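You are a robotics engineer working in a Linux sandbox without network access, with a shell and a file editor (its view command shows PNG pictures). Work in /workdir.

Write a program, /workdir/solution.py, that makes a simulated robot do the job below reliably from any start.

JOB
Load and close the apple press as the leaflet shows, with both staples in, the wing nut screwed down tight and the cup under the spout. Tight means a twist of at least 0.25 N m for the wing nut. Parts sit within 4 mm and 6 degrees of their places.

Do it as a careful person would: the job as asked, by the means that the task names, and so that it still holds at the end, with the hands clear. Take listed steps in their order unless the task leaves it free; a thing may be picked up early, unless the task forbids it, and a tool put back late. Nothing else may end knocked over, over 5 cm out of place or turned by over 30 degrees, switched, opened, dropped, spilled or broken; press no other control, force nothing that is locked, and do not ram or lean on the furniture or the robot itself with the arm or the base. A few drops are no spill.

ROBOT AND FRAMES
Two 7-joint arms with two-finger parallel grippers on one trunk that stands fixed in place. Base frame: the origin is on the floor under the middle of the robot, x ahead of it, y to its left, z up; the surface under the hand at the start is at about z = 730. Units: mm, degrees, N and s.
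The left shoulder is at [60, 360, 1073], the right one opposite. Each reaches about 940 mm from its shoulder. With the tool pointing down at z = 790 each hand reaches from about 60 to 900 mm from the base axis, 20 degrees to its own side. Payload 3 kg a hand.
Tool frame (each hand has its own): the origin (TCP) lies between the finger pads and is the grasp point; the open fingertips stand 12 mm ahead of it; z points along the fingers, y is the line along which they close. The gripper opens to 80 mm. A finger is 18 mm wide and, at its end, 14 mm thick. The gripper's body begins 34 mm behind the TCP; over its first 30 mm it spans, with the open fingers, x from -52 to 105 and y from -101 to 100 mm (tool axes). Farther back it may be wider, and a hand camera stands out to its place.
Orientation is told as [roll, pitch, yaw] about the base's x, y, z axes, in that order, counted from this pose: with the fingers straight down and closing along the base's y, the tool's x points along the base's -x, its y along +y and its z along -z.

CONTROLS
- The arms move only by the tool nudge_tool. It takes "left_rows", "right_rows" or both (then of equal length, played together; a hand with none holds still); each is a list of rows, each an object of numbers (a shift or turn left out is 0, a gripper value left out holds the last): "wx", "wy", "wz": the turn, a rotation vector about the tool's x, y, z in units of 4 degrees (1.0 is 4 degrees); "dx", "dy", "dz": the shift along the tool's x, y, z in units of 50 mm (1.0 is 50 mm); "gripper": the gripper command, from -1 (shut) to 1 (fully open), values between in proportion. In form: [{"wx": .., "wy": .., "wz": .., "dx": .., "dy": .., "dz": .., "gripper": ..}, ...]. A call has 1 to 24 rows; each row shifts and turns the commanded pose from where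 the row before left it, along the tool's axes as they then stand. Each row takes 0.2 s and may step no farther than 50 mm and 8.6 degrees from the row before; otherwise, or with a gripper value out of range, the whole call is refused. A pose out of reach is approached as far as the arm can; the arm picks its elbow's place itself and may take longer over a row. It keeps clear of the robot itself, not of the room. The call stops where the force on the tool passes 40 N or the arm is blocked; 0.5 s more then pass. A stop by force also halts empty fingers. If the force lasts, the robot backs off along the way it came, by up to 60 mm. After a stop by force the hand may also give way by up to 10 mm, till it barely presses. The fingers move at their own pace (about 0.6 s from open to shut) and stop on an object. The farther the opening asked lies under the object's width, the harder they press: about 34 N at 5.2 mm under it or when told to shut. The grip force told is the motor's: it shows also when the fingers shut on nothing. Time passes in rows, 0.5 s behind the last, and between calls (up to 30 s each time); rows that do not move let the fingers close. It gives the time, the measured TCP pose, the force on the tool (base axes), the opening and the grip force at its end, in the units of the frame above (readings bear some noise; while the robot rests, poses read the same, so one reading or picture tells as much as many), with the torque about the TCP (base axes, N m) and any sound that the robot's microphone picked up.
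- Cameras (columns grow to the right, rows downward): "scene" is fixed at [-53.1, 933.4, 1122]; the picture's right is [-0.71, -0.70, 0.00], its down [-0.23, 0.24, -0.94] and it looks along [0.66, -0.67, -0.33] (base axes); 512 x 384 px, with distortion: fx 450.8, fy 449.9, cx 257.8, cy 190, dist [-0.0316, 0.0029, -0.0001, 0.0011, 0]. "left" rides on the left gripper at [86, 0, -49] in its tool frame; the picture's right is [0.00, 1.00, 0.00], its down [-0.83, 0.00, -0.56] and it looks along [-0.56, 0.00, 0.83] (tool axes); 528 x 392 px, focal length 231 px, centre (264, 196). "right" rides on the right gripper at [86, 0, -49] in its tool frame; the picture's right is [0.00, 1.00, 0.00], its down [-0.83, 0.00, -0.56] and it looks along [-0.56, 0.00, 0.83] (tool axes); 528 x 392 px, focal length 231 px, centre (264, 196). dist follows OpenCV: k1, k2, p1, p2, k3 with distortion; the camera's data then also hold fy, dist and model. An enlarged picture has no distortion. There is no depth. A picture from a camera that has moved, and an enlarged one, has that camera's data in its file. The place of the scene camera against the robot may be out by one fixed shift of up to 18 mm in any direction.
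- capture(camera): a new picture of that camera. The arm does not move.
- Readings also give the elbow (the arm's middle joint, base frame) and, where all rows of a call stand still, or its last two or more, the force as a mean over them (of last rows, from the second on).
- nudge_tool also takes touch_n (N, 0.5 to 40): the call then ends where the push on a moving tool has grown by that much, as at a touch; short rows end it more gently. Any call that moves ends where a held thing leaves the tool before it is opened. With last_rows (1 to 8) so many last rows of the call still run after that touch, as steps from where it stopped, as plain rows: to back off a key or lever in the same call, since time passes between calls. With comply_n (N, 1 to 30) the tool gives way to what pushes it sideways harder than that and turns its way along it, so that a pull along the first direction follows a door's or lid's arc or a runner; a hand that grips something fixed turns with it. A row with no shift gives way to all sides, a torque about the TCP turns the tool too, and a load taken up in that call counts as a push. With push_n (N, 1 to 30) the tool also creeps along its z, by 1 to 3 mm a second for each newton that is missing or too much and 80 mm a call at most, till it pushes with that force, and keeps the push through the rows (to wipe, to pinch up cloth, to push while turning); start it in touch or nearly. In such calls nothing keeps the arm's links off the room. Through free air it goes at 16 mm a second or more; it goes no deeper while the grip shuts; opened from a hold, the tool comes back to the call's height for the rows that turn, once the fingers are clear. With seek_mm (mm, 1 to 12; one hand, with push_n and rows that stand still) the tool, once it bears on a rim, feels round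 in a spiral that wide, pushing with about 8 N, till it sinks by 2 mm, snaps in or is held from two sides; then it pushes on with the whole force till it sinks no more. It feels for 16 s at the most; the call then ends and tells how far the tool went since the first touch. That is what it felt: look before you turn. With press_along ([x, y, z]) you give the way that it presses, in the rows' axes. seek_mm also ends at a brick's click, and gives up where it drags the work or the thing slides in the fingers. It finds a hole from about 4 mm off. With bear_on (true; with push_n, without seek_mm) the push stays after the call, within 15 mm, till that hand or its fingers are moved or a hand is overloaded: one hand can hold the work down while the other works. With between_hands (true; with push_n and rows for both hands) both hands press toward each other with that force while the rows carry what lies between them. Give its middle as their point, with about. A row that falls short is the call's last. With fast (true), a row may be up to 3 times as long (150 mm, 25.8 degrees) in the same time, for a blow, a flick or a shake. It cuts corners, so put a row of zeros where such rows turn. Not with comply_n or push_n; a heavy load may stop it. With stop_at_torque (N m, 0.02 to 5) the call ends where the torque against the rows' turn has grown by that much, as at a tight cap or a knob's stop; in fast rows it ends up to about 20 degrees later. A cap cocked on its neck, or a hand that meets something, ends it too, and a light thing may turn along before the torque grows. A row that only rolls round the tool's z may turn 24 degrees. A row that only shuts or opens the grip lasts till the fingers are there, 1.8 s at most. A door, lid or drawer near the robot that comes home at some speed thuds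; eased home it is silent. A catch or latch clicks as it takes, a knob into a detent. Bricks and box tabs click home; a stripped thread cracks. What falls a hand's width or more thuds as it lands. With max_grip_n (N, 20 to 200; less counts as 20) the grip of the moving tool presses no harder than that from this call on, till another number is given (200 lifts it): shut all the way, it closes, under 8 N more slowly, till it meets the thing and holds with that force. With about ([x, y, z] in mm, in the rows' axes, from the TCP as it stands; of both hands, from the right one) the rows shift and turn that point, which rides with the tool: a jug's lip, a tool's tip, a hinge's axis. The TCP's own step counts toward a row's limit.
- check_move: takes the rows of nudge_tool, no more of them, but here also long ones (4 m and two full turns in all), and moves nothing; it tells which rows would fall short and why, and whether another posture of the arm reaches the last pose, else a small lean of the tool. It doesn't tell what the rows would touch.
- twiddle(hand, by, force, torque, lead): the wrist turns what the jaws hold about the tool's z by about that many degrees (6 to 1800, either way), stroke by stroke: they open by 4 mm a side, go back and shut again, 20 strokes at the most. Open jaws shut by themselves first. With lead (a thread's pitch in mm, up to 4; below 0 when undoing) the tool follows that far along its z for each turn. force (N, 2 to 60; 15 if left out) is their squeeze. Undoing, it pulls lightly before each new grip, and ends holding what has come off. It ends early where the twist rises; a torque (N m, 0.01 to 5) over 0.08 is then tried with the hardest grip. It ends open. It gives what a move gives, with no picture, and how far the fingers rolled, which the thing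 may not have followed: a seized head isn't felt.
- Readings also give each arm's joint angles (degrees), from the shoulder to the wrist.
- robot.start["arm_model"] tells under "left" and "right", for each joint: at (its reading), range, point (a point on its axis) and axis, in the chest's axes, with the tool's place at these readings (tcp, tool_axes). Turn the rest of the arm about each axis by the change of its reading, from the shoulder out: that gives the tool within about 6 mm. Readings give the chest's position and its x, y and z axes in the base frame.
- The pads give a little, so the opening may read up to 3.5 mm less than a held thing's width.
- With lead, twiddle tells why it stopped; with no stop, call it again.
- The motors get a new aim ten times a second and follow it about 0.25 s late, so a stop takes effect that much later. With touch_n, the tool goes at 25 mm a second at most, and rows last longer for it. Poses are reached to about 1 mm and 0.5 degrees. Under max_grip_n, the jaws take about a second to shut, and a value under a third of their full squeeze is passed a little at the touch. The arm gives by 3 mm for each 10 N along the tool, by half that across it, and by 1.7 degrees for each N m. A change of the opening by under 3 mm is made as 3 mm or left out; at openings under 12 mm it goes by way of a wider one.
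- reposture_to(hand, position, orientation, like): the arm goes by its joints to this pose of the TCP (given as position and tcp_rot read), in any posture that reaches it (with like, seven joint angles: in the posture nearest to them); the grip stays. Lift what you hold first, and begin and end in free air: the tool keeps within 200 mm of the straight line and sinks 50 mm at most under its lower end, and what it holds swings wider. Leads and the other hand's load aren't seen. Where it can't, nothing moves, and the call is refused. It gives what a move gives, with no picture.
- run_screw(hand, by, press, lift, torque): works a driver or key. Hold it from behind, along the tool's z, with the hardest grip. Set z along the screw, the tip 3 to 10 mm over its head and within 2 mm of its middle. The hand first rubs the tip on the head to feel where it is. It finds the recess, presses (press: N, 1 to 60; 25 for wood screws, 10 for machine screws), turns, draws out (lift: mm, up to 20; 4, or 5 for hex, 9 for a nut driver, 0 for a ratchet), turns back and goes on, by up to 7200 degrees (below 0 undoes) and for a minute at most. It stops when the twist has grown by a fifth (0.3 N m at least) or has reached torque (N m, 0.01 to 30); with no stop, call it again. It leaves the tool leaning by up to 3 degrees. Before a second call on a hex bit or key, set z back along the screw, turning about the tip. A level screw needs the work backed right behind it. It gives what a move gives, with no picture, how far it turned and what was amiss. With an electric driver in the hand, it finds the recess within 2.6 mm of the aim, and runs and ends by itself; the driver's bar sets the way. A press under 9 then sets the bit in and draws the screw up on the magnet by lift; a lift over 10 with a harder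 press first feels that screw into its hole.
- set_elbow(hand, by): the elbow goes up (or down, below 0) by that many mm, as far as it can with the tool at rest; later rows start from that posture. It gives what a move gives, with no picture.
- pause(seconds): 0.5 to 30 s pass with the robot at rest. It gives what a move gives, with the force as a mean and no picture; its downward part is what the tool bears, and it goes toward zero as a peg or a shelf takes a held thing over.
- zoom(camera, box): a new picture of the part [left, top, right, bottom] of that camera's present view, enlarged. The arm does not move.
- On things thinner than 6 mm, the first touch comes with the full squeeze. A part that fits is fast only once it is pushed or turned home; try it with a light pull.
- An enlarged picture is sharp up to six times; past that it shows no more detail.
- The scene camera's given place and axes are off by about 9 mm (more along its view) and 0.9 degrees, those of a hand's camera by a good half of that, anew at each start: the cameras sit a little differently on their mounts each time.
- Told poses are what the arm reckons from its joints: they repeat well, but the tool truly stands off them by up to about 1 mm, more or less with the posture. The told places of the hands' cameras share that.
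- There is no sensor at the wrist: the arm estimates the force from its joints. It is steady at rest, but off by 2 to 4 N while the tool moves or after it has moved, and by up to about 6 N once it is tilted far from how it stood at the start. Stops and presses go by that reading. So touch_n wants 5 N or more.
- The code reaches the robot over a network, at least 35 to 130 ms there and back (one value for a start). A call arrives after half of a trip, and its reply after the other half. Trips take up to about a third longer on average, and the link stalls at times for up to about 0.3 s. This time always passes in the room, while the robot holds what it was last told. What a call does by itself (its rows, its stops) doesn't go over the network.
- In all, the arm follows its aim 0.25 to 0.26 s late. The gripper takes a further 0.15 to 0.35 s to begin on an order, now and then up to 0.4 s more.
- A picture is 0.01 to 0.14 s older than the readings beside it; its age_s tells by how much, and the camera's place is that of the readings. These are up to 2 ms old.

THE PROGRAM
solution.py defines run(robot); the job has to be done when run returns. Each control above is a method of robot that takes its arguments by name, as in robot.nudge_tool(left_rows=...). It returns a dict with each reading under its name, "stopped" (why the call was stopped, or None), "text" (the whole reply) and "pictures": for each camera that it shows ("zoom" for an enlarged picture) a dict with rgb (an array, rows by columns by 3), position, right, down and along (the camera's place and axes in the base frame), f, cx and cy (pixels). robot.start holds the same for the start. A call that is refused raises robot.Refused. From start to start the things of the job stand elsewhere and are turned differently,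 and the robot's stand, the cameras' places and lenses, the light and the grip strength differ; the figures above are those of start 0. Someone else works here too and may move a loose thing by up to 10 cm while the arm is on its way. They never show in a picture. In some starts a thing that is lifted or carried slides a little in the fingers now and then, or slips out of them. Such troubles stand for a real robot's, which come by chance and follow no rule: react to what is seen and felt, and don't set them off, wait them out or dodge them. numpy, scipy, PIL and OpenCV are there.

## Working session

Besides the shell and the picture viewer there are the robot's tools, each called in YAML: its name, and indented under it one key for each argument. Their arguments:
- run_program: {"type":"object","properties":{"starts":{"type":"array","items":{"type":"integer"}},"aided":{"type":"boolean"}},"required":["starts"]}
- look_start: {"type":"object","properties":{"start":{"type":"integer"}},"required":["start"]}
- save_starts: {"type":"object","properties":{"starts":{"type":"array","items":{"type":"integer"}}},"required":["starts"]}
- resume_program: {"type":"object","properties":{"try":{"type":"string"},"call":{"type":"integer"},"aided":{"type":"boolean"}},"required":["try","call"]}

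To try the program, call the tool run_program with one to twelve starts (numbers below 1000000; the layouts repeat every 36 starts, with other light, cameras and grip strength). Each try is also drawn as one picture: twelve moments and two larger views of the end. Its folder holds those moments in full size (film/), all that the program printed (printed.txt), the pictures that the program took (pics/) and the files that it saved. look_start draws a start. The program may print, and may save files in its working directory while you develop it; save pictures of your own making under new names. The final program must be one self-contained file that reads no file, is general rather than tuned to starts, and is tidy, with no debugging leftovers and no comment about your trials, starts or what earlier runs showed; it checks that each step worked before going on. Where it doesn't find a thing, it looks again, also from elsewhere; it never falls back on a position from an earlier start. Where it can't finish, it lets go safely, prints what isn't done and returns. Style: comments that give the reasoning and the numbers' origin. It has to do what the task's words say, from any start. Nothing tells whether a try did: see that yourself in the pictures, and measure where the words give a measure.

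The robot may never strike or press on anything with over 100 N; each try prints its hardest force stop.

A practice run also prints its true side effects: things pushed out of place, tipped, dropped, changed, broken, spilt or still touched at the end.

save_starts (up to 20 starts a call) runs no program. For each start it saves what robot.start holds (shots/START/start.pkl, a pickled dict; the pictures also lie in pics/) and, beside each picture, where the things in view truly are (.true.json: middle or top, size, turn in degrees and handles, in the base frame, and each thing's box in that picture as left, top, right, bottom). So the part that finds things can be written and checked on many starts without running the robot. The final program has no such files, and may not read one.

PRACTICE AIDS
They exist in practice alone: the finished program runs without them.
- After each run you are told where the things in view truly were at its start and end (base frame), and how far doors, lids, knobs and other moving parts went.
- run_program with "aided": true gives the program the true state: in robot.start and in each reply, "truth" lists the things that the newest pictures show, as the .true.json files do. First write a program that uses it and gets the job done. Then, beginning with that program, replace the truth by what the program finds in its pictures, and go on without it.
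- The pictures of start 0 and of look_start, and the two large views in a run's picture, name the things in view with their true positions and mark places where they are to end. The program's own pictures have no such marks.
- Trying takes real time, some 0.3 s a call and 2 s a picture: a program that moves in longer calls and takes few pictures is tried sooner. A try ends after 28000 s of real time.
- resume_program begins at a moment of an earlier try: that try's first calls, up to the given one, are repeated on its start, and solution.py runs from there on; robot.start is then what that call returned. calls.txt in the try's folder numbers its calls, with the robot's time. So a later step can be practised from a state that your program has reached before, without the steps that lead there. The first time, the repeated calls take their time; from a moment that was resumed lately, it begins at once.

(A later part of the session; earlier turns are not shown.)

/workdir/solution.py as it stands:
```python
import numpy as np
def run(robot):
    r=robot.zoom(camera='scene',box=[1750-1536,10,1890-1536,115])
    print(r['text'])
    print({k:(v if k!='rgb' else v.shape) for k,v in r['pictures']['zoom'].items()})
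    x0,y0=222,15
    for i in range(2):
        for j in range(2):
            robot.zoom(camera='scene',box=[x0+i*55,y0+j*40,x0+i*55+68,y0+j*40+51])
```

View /workdir/tmp/a.png

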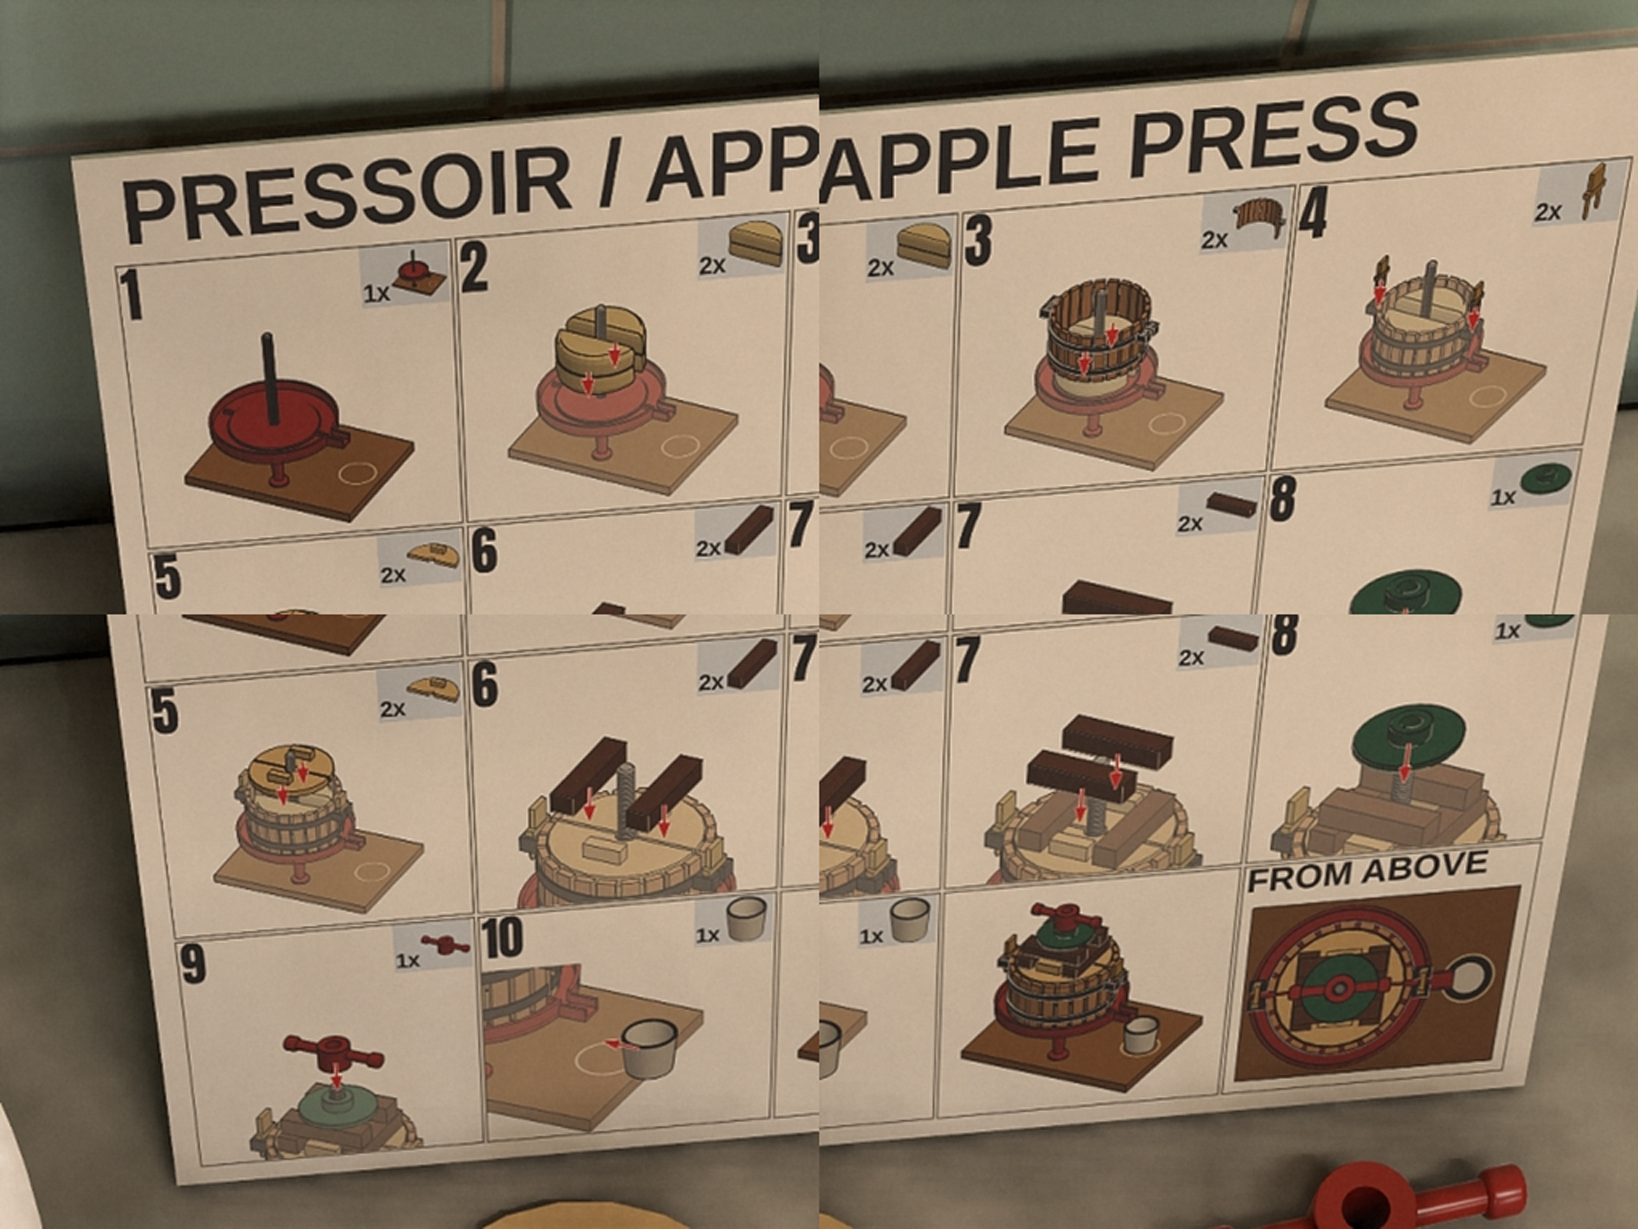

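```bash
cd /workdir; mkdir -p dev; cat > dev/lib0.py <<'E'
import numpy as np, cv2, pickle, time
from scipy.spatial.transform import Rotation as Rot
R0=np.diag([-1.,1.,-1.])
def rz(a): return Rot.from_euler('z',a,degrees=True).as_matrix()
def ry(a): return Rot.from_euler('y',a,degrees=True).as_matrix()
def rx(a): return Rot.from_euler('x',a,degrees=True).as_matrix()
def from_rpy(r): return Rot.from_euler('xyz',r,degrees=True).as_matrix()@R0
def to_rpy(R): return Rot.from_matrix(R@R0).as_euler('xyz',degrees=True)
CAM=np.array([86.,0,-49])
class B:
    def __init__(s,robot):
        s.r=robot; s.last=robot.start; s.n=0
    def pose(s,h):
        return np.array(s.last[h+'_position'],float),from_rpy(s.last[h+'_tcp_rot'])
    def call(s,name,**k):
        r=getattr(s.r,name)(**k); s.n+=1
        if 'left_position' in r: s.last=r
        return r
    def rows(s,p,R,p1,R1,step=45,turn=8,grip=None):
        rv=Rot.from_matrix(R.T@R1).as_rotvec(degrees=True)
        n=max(1,int(np.ceil(max(np.linalg.norm(p1-p)/step,np.linalg.norm(rv)/turn))))
        out=[];Rc=R.copy();dR=Rot.from_rotvec(rv/n,degrees=True).as_matrix()
        for i in range(n):
            d=Rc.T@(p1-p)/n/50; w=rv/n/4
            row=dict(dx=d[0],dy=d[1],dz=d[2],wx=w[0],wy=w[1],wz=w[2])
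            row={k:float(v) for k,v in row.items()}
            if grip is not None: row['gripper']=grip
            out.append(row);Rc=Rc@dR
        return out
    def move(s,h,p1,R1=None,step=45,turn=8,grip=None,**k):
        p,R=s.pose(h)
        if R1 is None:R1=R
        p1=np.array(p1,float)
        rows=s.rows(p,R,p1,R1,step,turn,grip)
        for i in range(0,len(rows),24):
            r=s.call('nudge_tool',**{h+'_rows':rows[i:i+24]},**k)
            if r['stopped']: print('stopped',r['stopped']);break
        p,R=s.pose(h)
        print(s.n,h,'err',np.round(p-p1,1),np.round(Rot.from_matrix(R@R1.T).as_rotvec(degrees=True),1),r[h+'_joint angles'],r[h+'_wrist_force'])
        return r
    def look(s,h,target,dist,yaw,elev,**k):
        # camera axis heading yaw, elev degrees below the horizon
        R=rz(yaw)@ry(-(55.8-elev))@R0
        al=R@np.array([-0.562,0,0.827])
        c=np.array(target,float)-al*dist
        return s.move(h,c-R@CAM,R,**k)
    def zoom(s,h,pt,z,pic=None):
        p,R=s.pose(h)
        d=R.T@(np.array(pt,float)-p)-CAM
        x=d[1];y=d@[-0.827,0,-0.562];w=d@[-0.562,0,0.827]
        u,v=264+230.7*x/w,196+230.7*y/w
        a,b=264/z,196/z
        u=min(max(u,a),528-a);v=min(max(v,b),392-b)
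        return s.call('zoom',camera=h,box=[int(u-a),int(v-b),int(u+a),int(v+b)])['pictures']['zoom']
def T(robot,name):
    return [t for t in robot.start['truth'] if t['name']==name]
E
cat > dev/e1.py <<'E'
def run(robot):
    b=B(robot)
    print(type(robot.start['truth']),str(robot.start['truth'])[:1500])
    r=b.look('right',[960,-110,880],330,0,20)
    print(r['text']); print(r.keys(), r['pictures'].keys())
    r=b.call('capture',camera='right'); print(r.keys(),r['text'])
E
cat dev/lib0.py dev/e1.py > solution.py
```

```text
(no output)
```

run_program:
  starts: [3]
  aided: true

```text
start 3: the program ran to its end; ended at 2 s after 2 calls; force stops 0; side effects: none; picture: runs/005_start3/film.png
truly, at the start (base frame, mm): press stand middle [405.0, 205.0, 854.0], turned 171.0 degrees; basket half middle [409.0, 539.0, 774.0], turned -81.0 degrees; pomace bag middle [876.0, 292.0, 767.0], turned -150.0 degrees; press board middle [643.0, -98.0, 744.0], turned -99.0 degrees; basket staple middle [677.0, 644.0, 764.0], turned -96.0 degrees; press block middle [385.0, -64.0, 741.0], turned 169.0 degrees; press block middle [671.0, -249.0, 741.0], turned 137.0 degrees; basket half middle [594.0, 468.0, 774.0], turned -115.0 degrees; pomace bag middle [792.0, 487.0, 767.0], turned 94.0 degrees; press board middle [764.0, -52.0, 744.0], turned -88.0 degrees; basket staple middle [615.0, 651.0, 764.0], turned -96.0 degrees; press block middle [625.0, 99.0, 741.0], turned -175.0 degrees; press block middle [385.0, -220.0, 741.0], turned 164.0 degrees; thrust plate middle [551.0, -292.0, 740.0], turned 153.0 degrees; juice cup middle [590.0, 786.0, 752.0], turned 38.0 degrees; wing nut middle [769.0, -270.0, 745.0], turned -82.0 degrees
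truly, at the end (base frame, mm): press stand middle [405.0, 205.0, 854.0], turned 171.0 degrees; basket half middle [409.0, 539.0, 774.0], turned -81.0 degrees; pomace bag middle [876.0, 292.0, 767.0], turned -150.0 degrees; press board middle [643.0, -98.0, 744.0], turned -99.0 degrees; basket staple middle [677.0, 644.0, 764.0], turned -96.0 degrees; press block middle [385.0, -64.0, 741.0], turned 169.0 degrees; press block middle [671.0, -249.0, 741.0], turned 137.0 degrees; basket half middle [594.0, 468.0, 774.0], turned -115.0 degrees; pomace bag middle [792.0, 487.0, 767.0], turned 94.0 degrees; press board middle [764.0, -52.0, 744.0], turned -88.0 degrees; basket staple middle [615.0, 651.0, 764.0], turned -96.0 degrees; press block middle [625.0, 99.0, 741.0], turned -175.0 degrees; press block middle [385.0, -220.0, 741.0], turned 164.0 degrees; thrust plate middle [551.0, -292.0, 740.0], turned 153.0 degrees; juice cup middle [590.0, 786.0, 752.0], turned 38.0 degrees; wing nut middle [769.0, -270.0, 745.0], turned -82.0 degrees
_z': [730.0, 804.0]}, {'name': 'press board', 'centre': [643.0, -98.0, 744.0], 'size': [147.0, 71.0, 28.0], 'yaw': -99.0, 'tilt': 0, 'foot_top_z': [730.0, 758.0]}, {'name': 'basket staple', 'centre': [677.0, 644.0, 764.0], 'size': [8.0, 32.0, 60.0], 'yaw': -96.0, 'tilt': 0, 'foot_top_z': [734.0, 794.0]}, {'name': 'press block', 'centre': [385.0, -64.0, 741.0], 'size': [24.0, 100.0, 22.0], 'yaw': 169.0, 'tilt': 0, 'foot_top_z': [730.0, 752.0]}, {'name': 'press block', 'centre': [671.0, -249.0, 741.0], 'size': [24.0, 100.0, 22.0], 'yaw': 137.0, 'tilt': 0, 'foot_top_z': [730.0, 752.0]}, {'name': 'basket half', 'centre': [594.0, 468.0, 774.0], 'size': [208.0, 81.0, 88.0], 'yaw': -115.0, 'tilt': 0, 'foot_top_z': [730.0, 818.0]}, {'name':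 'pomace bag', 'centre': [792.0, 487.0, 767.0], 'size': [140.0, 57.0, 74.0], 'yaw': 94.0, 'tilt': 0, 'foot_top_z': [730.0, 804.0]}, {'name': 'press board', 'centre': [764.0, -52.0, 744.0], 'size': [147.0, 71.0, 28.0], 'yaw': -88.0, 'tilt': 0, 'foot_top_z': [730.0, 758.0]}, {'name': 'basket staple', 'centre': [615.0, 651.0, 764.0], 'size': [8.0, 32.0
1 right err [-0.3  0.1  0.6] [-0.1  0.2 -0.3] [19.0, 24.7, 0.3, 105.6, -36.6, 19.3, 51.0] [-0.4, -1.3, 0.9]
time_s: 2.0
left_position: [565.8, 132.6, 1050.5]
left_tcp_rot: [-0.1, -0.2, 0.1]
left_wrist_force: [0.9, 0.8, 0.0]
left_wrist_torque: [-0.06, 0.2, 0.1]
left_grip_width: 80.0
left_grip_force: 0.0
left_joint angles: [18.4, 2.3, 5.8, 119.0, -0.2, 58.6, 24.4]
left_elbow: [147.1, 322.0, 1386.0]
right_position: [748.1, -109.9, 1004.0]
right_tcp_rot: [-0.1, -35.6, -0.2]
right_wrist_force: [-0.4, -1.3, 0.9]
right_wrist_torque: [0.22, -0.16, -0.3]
right_grip_width: 80.0
right_grip_force: 0.0
right_joint angles: [19.0, 24.7, 0.3, 105.6, -36.6, 19.3, 51.0]
right_elbow: [256.1, -292.1, 1325.9]
right joints allow a turn about the tool's z of: [120.0, -270.0]
chest position: [-0.3, -0.1, 1073.0]
chest axes: [[1.0, 0.0, 0.0002], [0.0, 1.0, 0.0001], [-0.0002, -0.0001, 1.0]]
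dict_keys(['stopped', 'text', 'time_s', 'left_position', 'left_tcp_rot', 'left_wrist_force', 'left_wrist_torque', 'left_grip_width', 'left_grip_force', 'left_joint angles', 'left_elbow', 'right_position', 'right_tcp_rot', 'right_wrist_force', 'right_wrist_torque', 'right_grip_width', 'right_grip_force', 'right_joint angles', 'right_elbow', "right joints allow a turn about the tool's z of", 'chest position', 'chest axes', 'truth', 'pictures']) dict_keys([])
dict_keys(['stopped', 'text', 'taken', 'truth', 'pictures']) taken
```

```bash
cd /workdir; cat > dev/e1.py <<'E'
def run(robot):
    b=B(robot)
    r=b.look('right',[960,-110,880],330,0,20)
    r=b.call('capture',camera='right')
    for v in (100,170,240):
        for u in (120,200,280,360):
            b.call('zoom',camera='right',box=[u-10,v-10,u+100,v+72])
E
cat dev/lib0.py dev/e1.py > solution.py
cat > tmp/mo.py <<'E'
import sys,cv2,glob,numpy as np
# usage: mo.py run cols scale idx...
run=glob.glob(f'/workdir/runs/{sys.argv[1]}*')[0];cols=int(sys.argv[2]);sc=float(sys.argv[3])
idx=[]
for a in sys.argv[4:]:
    if '-' in a: x,y=a.split('-');idx+=range(int(x),int(y)+1)
    else: idx.append(int(a))
ims=[]
for i in idx:
    for f in sorted(glob.glob(f'{run}/pics/{i:03d}_*.png')):
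        im=cv2.resize(cv2.imread(f),(int(528*sc),int(392*sc)),interpolation=cv2.INTER_CUBIC)
        cv2.putText(im,f.split('/')[-1][:-4],(3,14),0,0.5,(0,255,255),1);ims.append(im)
while len(ims)%cols: ims.append(np.zeros_like(ims[0]))
cv2.imwrite('/workdir/tmp/a.png',np.vstack([np.hstack(ims[i:i+cols]) for i in range(0,len(ims),cols)]))
E
```

```text
(no output)
```

run_program:
  starts: [3]

```text
start 3: the program ran to its end; ended at 3 s after 14 calls; force stops 0; side effects: none; picture: runs/006_start3/film.png
truly, at the start (base frame, mm): press stand middle [405.0, 205.0, 854.0], turned 171.0 degrees; basket half middle [409.0, 539.0, 774.0], turned -81.0 degrees; pomace bag middle [876.0, 292.0, 767.0], turned -150.0 degrees; press board middle [643.0, -98.0, 744.0], turned -99.0 degrees; basket staple middle [677.0, 644.0, 764.0], turned -96.0 degrees; press block middle [385.0, -64.0, 741.0], turned 169.0 degrees; press block middle [671.0, -249.0, 741.0], turned 137.0 degrees; basket half middle [594.0, 468.0, 774.0], turned -115.0 degrees; pomace bag middle [792.0, 487.0, 767.0], turned 94.0 degrees; press board middle [764.0, -52.0, 744.0], turned -88.0 degrees; basket staple middle [615.0, 651.0, 764.0], turned -96.0 degrees; press block middle [625.0, 99.0, 741.0], turned -175.0 degrees; press block middle [385.0, -220.0, 741.0], turned 164.0 degrees; thrust plate middle [551.0, -292.0, 740.0], turned 153.0 degrees; juice cup middle [590.0, 786.0, 752.0], turned 38.0 degrees; wing nut middle [769.0, -270.0, 745.0], turned -82.0 degrees
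truly, at the end (base frame, mm): press stand middle [405.0, 205.0, 854.0], turned 171.0 degrees; basket half middle [409.0, 539.0, 774.0], turned -81.0 degrees; pomace bag middle [876.0, 292.0, 767.0], turned -150.0 degrees; press board middle [643.0, -98.0, 744.0], turned -99.0 degrees; basket staple middle [677.0, 644.0, 764.0], turned -96.0 degrees; press block middle [385.0, -64.0, 741.0], turned 169.0 degrees; press block middle [671.0, -249.0, 741.0], turned 137.0 degrees; basket half middle [594.0, 468.0, 774.0], turned -115.0 degrees; pomace bag middle [792.0, 487.0, 767.0], turned 94.0 degrees; press board middle [764.0, -52.0, 744.0], turned -88.0 degrees; basket staple middle [615.0, 651.0, 764.0], turned -96.0 degrees; press block middle [625.0, 99.0, 741.0], turned -175.0 degrees; press block middle [385.0, -220.0, 741.0], turned 164.0 degrees; thrust plate middle [551.0, -292.0, 740.0], turned 153.0 degrees; juice cup middle [590.0, 786.0, 752.0], turned 38.0 degrees; wing nut middle [769.0, -270.0, 745.0], turned -82.0 degrees
1 right err [-0.3  0.1  0.6] [-0.1  0.2 -0.3] [19.0, 24.7, 0.3, 105.6, -36.6, 19.3, 51.0] [-0.4, -1.3, 0.9]
```

```bash
cd /workdir; ls runs runs/006*/pics; python3 tmp/mo.py 006 4 0.95 1-13
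```

```text
runs:
002_start1
003_start3
005_start3
006_start3

runs/006_start3/pics:
000_left.json
000_left.png
000_right.json
000_right.png
000_scene.json
000_scene.png
002_right.json
002_right.png
003_zoom.json
003_zoom.png
004_zoom.json
004_zoom.png
005_zoom.json
005_zoom.png
006_zoom.json
006_zoom.png
007_zoom.json
007_zoom.png
008_zoom.json
008_zoom.png
009_zoom.json
009_zoom.png
010_zoom.json
010_zoom.png
011_zoom.json
011_zoom.png
012_zoom.json
012_zoom.png
013_zoom.json
013_zoom.png
014_zoom.json
014_zoom.png
```

View /workdir/tmp/a.png

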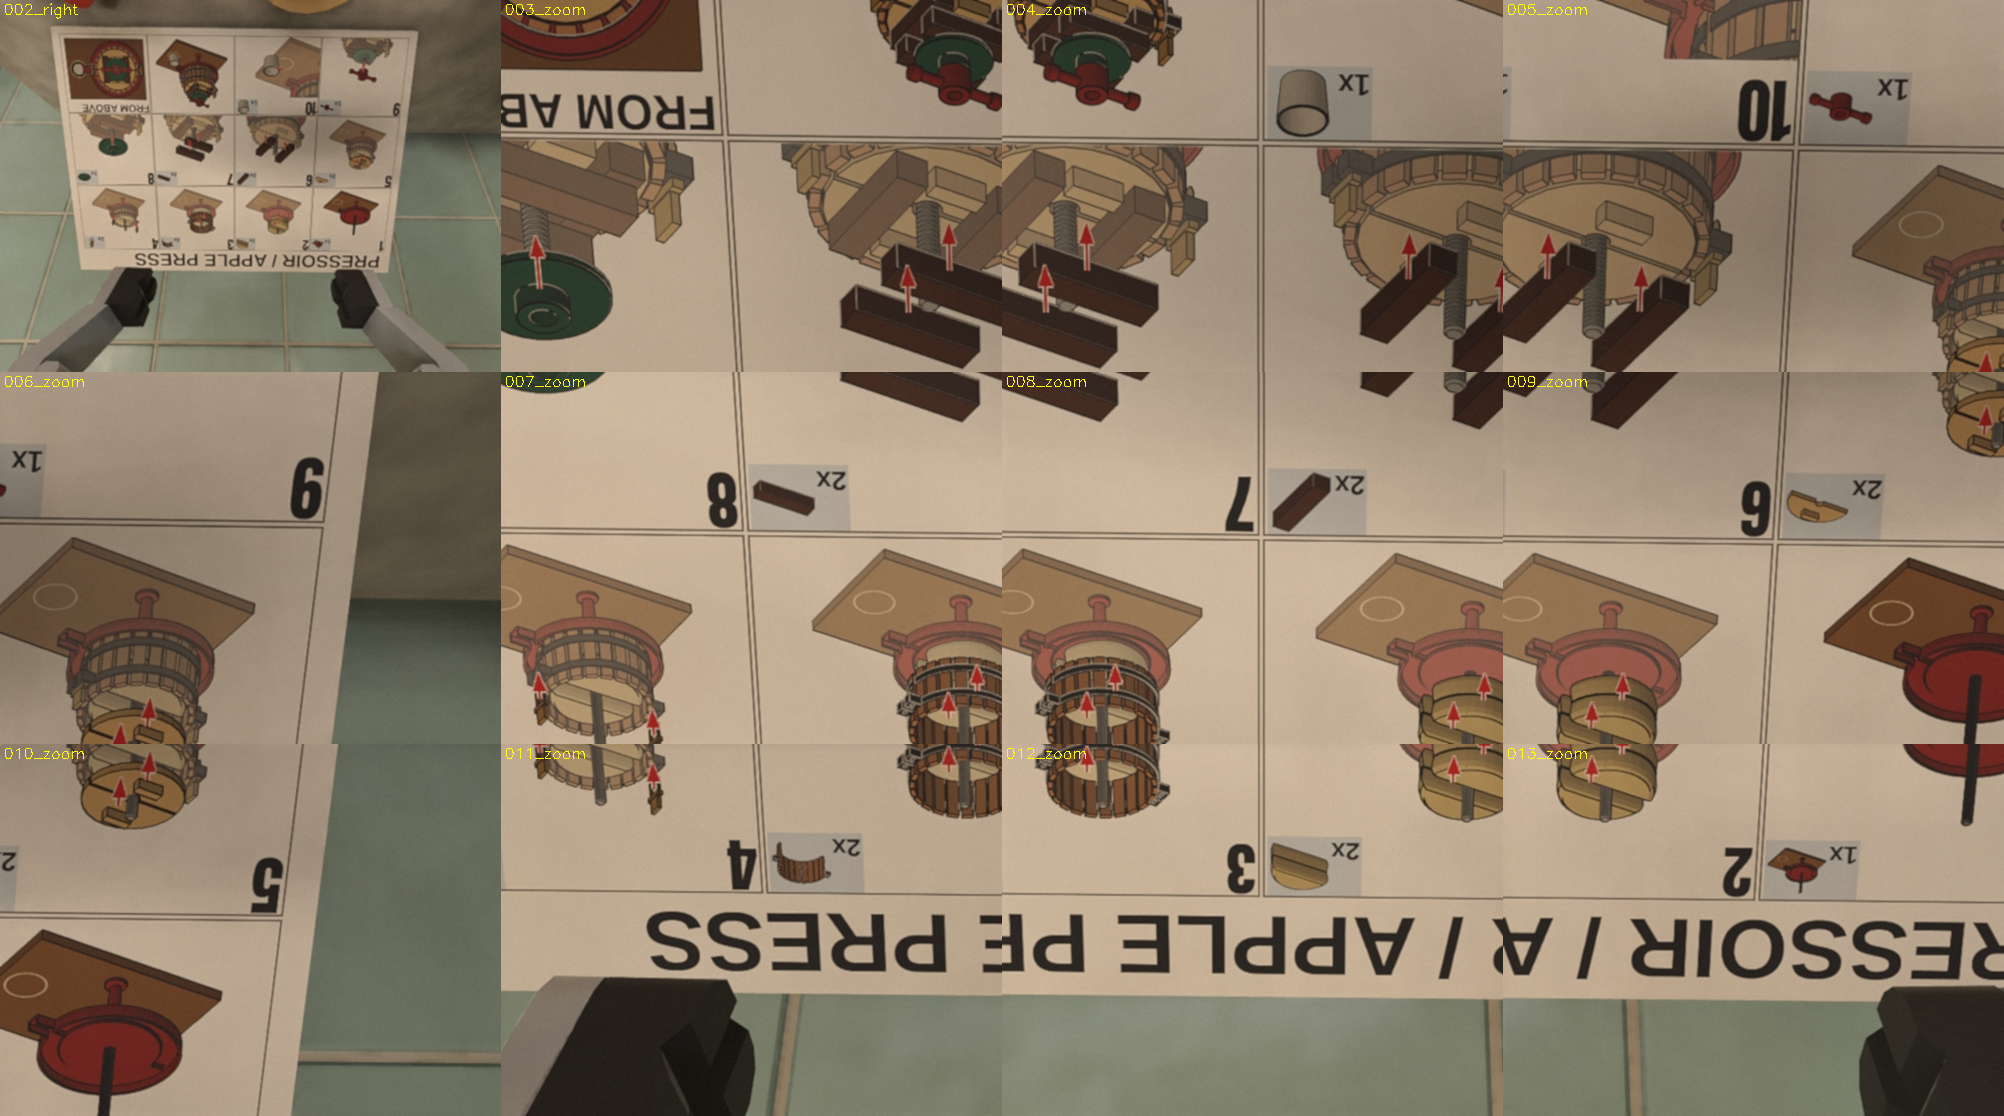

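```bash
cd /workdir; cat > dev/e1.py <<'E'
def run(robot):
    b=B(robot)
    r=b.look('right',[960,-110,880],330,0,20)
    for u,v in [(366,228),(289,228),(207,228),(128,228),(375,158),(290,150),(205,150),(118,150),(385,72),(293,75),(202,80),(111,73)]:
        b.call('zoom',camera='right',box=[u-46,v-34,u+46,v+34])
E
cat dev/lib0.py dev/e1.py > solution.py
```

```text
(no output)
```

run_program:
  starts: [3]
  aided: true

```text
start 3: the program ran to its end; ended at 3 s after 13 calls; force stops 0; side effects: none; picture: runs/007_start3/film.png
truly, at the start (base frame, mm): press stand middle [405.0, 205.0, 854.0], turned 171.0 degrees; basket half middle [409.0, 539.0, 774.0], turned -81.0 degrees; pomace bag middle [876.0, 292.0, 767.0], turned -150.0 degrees; press board middle [643.0, -98.0, 744.0], turned -99.0 degrees; basket staple middle [677.0, 644.0, 764.0], turned -96.0 degrees; press block middle [385.0, -64.0, 741.0], turned 169.0 degrees; press block middle [671.0, -249.0, 741.0], turned 137.0 degrees; basket half middle [594.0, 468.0, 774.0], turned -115.0 degrees; pomace bag middle [792.0, 487.0, 767.0], turned 94.0 degrees; press board middle [764.0, -52.0, 744.0], turned -88.0 degrees; basket staple middle [615.0, 651.0, 764.0], turned -96.0 degrees; press block middle [625.0, 99.0, 741.0], turned -175.0 degrees; press block middle [385.0, -220.0, 741.0], turned 164.0 degrees; thrust plate middle [551.0, -292.0, 740.0], turned 153.0 degrees; juice cup middle [590.0, 786.0, 752.0], turned 38.0 degrees; wing nut middle [769.0, -270.0, 745.0], turned -82.0 degrees
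truly, at the end (base frame, mm): press stand middle [405.0, 205.0, 854.0], turned 171.0 degrees; basket half middle [409.0, 539.0, 774.0], turned -81.0 degrees; pomace bag middle [876.0, 292.0, 767.0], turned -150.0 degrees; press board middle [643.0, -98.0, 744.0], turned -99.0 degrees; basket staple middle [677.0, 644.0, 764.0], turned -96.0 degrees; press block middle [385.0, -64.0, 741.0], turned 169.0 degrees; press block middle [671.0, -249.0, 741.0], turned 137.0 degrees; basket half middle [594.0, 468.0, 774.0], turned -115.0 degrees; pomace bag middle [792.0, 487.0, 767.0], turned 94.0 degrees; press board middle [764.0, -52.0, 744.0], turned -88.0 degrees; basket staple middle [615.0, 651.0, 764.0], turned -96.0 degrees; press block middle [625.0, 99.0, 741.0], turned -175.0 degrees; press block middle [385.0, -220.0, 741.0], turned 164.0 degrees; thrust plate middle [551.0, -292.0, 740.0], turned 153.0 degrees; juice cup middle [590.0, 786.0, 752.0], turned 38.0 degrees; wing nut middle [769.0, -270.0, 745.0], turned -82.0 degrees
1 right err [0.  0.  0.6] [-0.2  0.4  0.1] [18.8, 24.7, 0.6, 105.5, -36.1, 19.4, 50.2] [-0.6, -0.7, 0.3]
```

```bash
cd /workdir; python3 tmp/mo.py 007 3 1.25 13 12 11 9 8 7 5 4 3; python3 -c "
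import cv2
a=cv2.imread('tmp/a.png');cv2.imwrite('tmp/a.png',a[::-1,::-1])
a=cv2.imread('runs/007_start3/pics/013_zoom.png');cv2.imwrite('tmp/b.png',cv2.resize(a[::-1,::-1],None,fx=3,fy=3,interpolation=cv2.INTER_CUBIC))"
```

```text
(no output)
```

View /workdir/tmp/a.png

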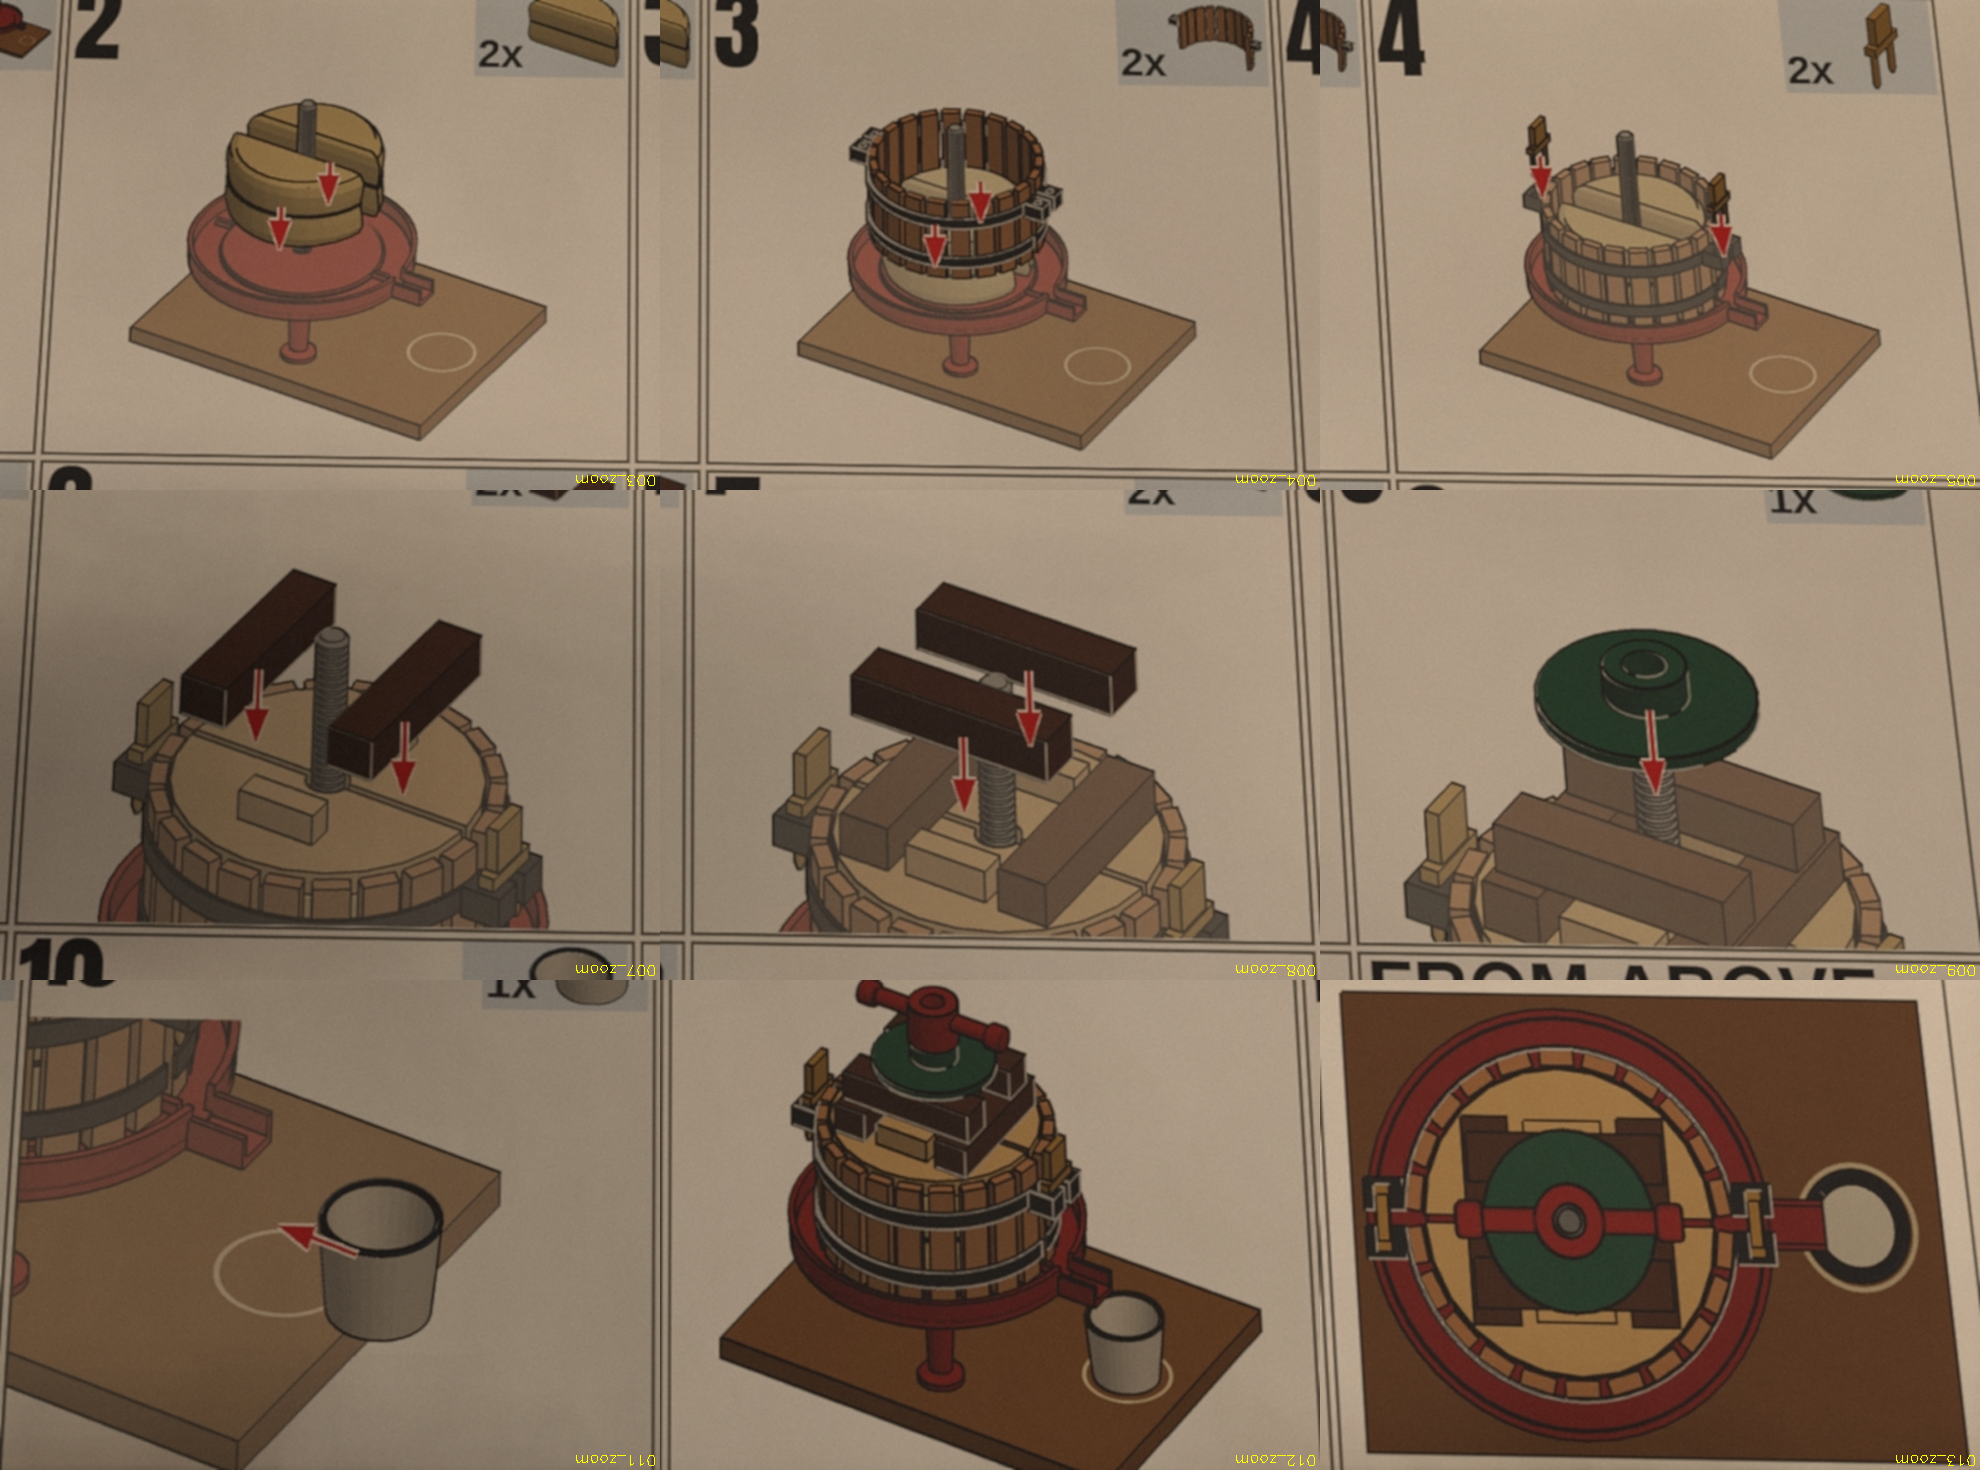

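View /workdir/tmp/b.png

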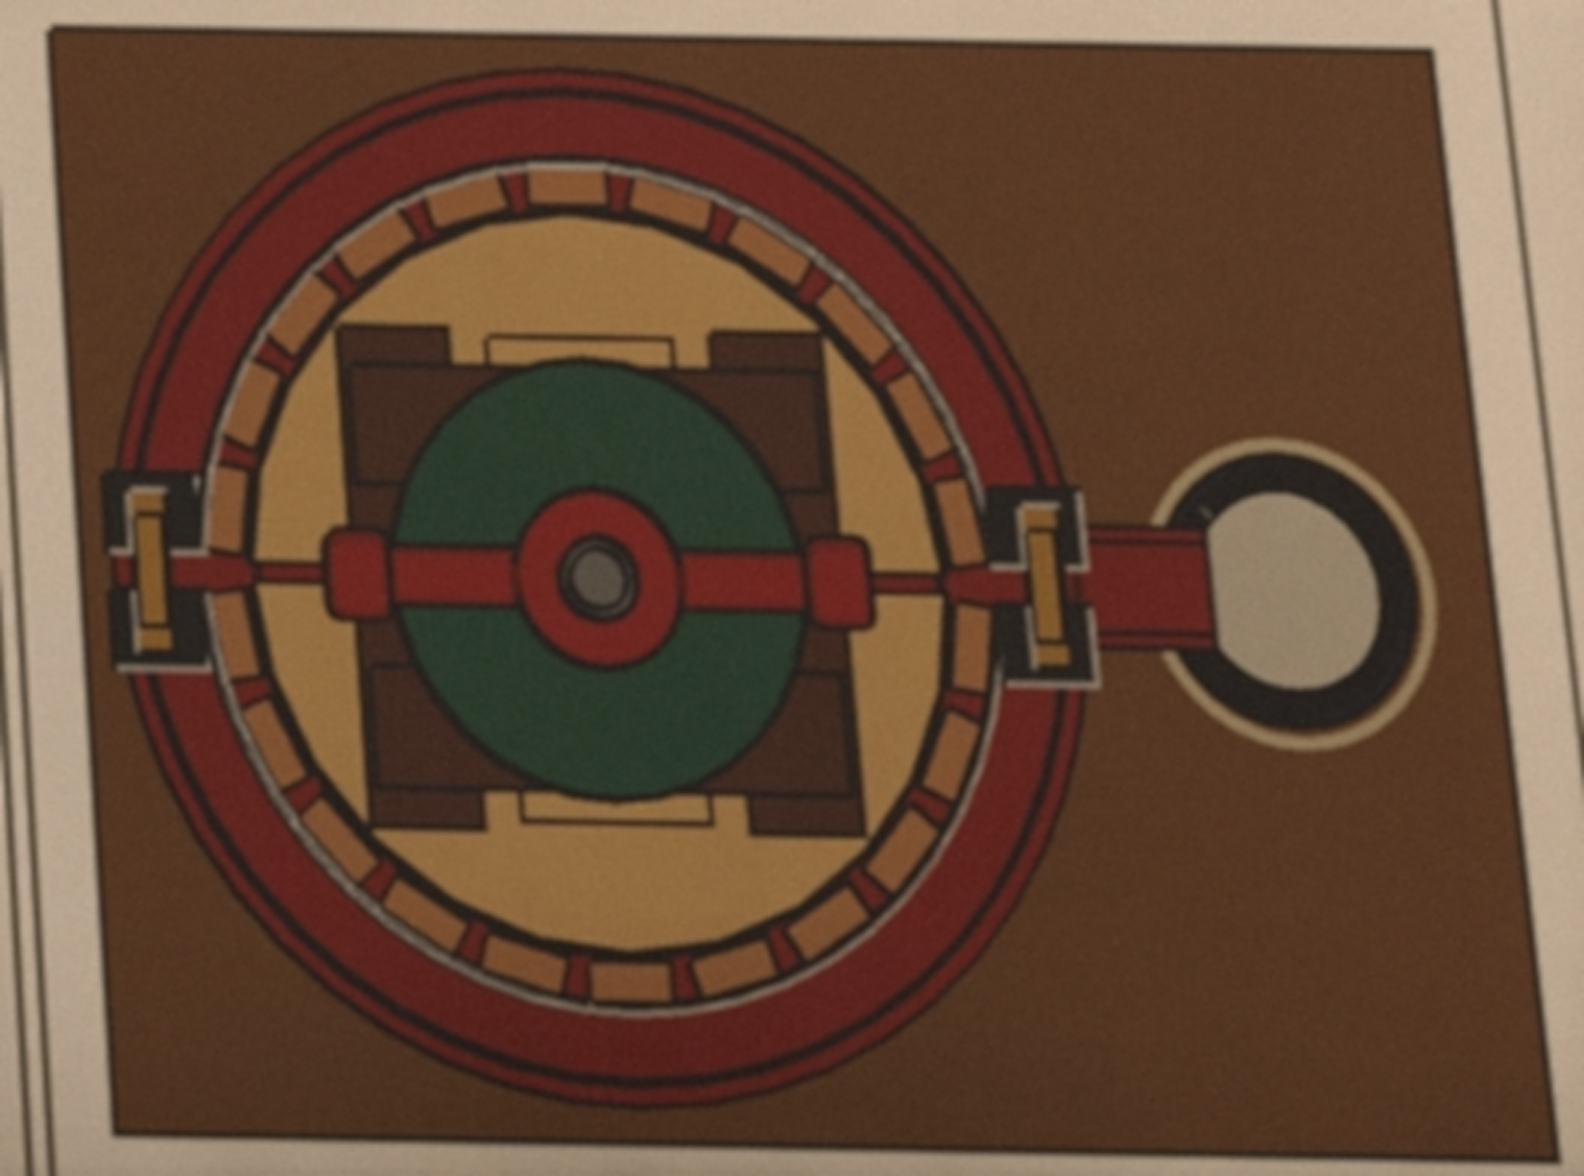

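```bash
cd /workdir; python3 -c "
import cv2,numpy as np
a=cv2.imread('tmp/b.png')
src=np.float32([[50,28],[1432,50],[1558,1160],[117,1134]])
H=cv2.getPerspectiveTransform(src,np.float32([[0,0],[1,0],[1,1],[0,1]]))
def P(*p): return cv2.perspectiveTransform(np.float32([[p]]),H)[0,0]
c=P(598,577)
sy=100/(P(371,828)-P(338,326))[1]
sx=88/(P(806,580)-P(392,575))[0]
print(c,sx,sy, 88/(P(615,800)-P(583,358))[1])
for n,p in dict(b1a=(338,326),b1b=(449,326),b2a=(711,331),b2b=(821,333),b1c=(371,828),b1d=(486,829),b2c=(751,835),b2d=(865,836),u1a=(351,365),u1b=(358,482),u1c=(816,372),u1d=(825,491),u2a=(371,665),u2b=(379,787),u2c=(840,673),u2d=(851,795),h1=(488,338),h2=(673,340),h3=(523,822),h4=(712,824),ringR=(1430,600),ringT=(1275,443),ringB=(1305,743),spout=(1212,590),st1=(1022,507),st2=(1068,665),st3=(128,492),st4=(170,650),trayT=(560,68),trayB=(645,1106),basT=(565,165),basTi=(565,208),basB=(632,1010),lug1=(990,488),lug2=(1098,685),lug3=(103,472),lug4=(210,668)).items():
    print(n,np.round((P(*p)-c)*[sx,sy],1))
"
cat > dev/e1.py <<'E'
def run(robot):
    b=B(robot)
    # start 3 truth
    def shot(h,t,d,yaw,el,z):
        b.look(h,t,d,yaw,el)
        b.zoom(h,t,z)
    b.move('right',[500,-400,1100])
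    b.move('left',[500,300,1150])
    s=np.array([395,207,810.]) 
    for yaw,el in [(0,85),(-60,55),(-90,40),(60,55),(90,40)]:
        shot('left',s,400,yaw,el,1.6)
    b.move('left',[500,400,1100],R0)
    s=np.array([594,468,790.])
    for yaw,el in [(0,85),(-60,55),(0,50),(60,55),(-120,55)]:
        shot('left',s,280,yaw,el,1.8)
    s=np.array([646,647,770.])
    for yaw,el in [(-90,45),(-45,45),(0,45),(0,85)]:
        shot('left',s,220,yaw,el,3)
    s=np.array([792,487,770.])
    for yaw,el in [(-60,50),(0,50),(0,85),(60,50)]:
        shot('left',s,260,yaw,el,2.4)
    s=np.array([590,786,750.])
    for yaw,el in [(0,45),(0,85)]:
        shot('left',s,220,yaw,el,4)
    for s,z in [([643,-98,740],2.2),([551,-292,740],3.5),([769,-270,745],3)]:
        for yaw,el in [(0,45),(0,85)]:
            shot('right',s,240,yaw,el,z)
E
cat dev/lib0.py dev/e1.py > solution.py
```

```text
[0.36585742 0.49887246] 299.55493 220.38606 220.36366
b1a [-51.6 -49.6]
b1b [-27.7 -50. ]
b2a [ 28.5 -49.9]
b2b [ 52.1 -49.8]
b1c [-52.1  50.4]
b1d [-27.9  50.2]
b2c [27.9 50.4]
b2d [51.9 50.2]
u1a [-49.4 -41.8]
u1b [-49.6 -18.2]
u1c [ 50.2 -41.9]
u1d [ 49.9 -18. ]
u2a [-49.6  18.3]
u2b [-49.8  42.3]
u2c [49.7 18.3]
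u2d [49.7 42.2]
h1 [-19.5 -47.7]
h2 [ 20.2 -47.9]
h3 [-19.9  48.7]
h4 [19.9 48.4]
ringR [176.3   1.8]
ringT [146.9 -29.1]
ringB [146.6  30.5]
spout [130.3   0.5]
st1 [ 91.6 -15.4]
st2 [98.1 15.9]
st3 [-98.9 -15.4]
st4 [-92.1  16. ]
trayT [   0.6 -103.3]
trayB [  1.  103.3]
basT [ -0.  -83.3]
basTi [ -0.8 -74.5]
basB [-0.1 84.8]
lug1 [ 85.2 -19.1]
lug2 [104.1  19.7]
lug3 [-104.   -19.3]
lug4 [-83.9  19.4]
```

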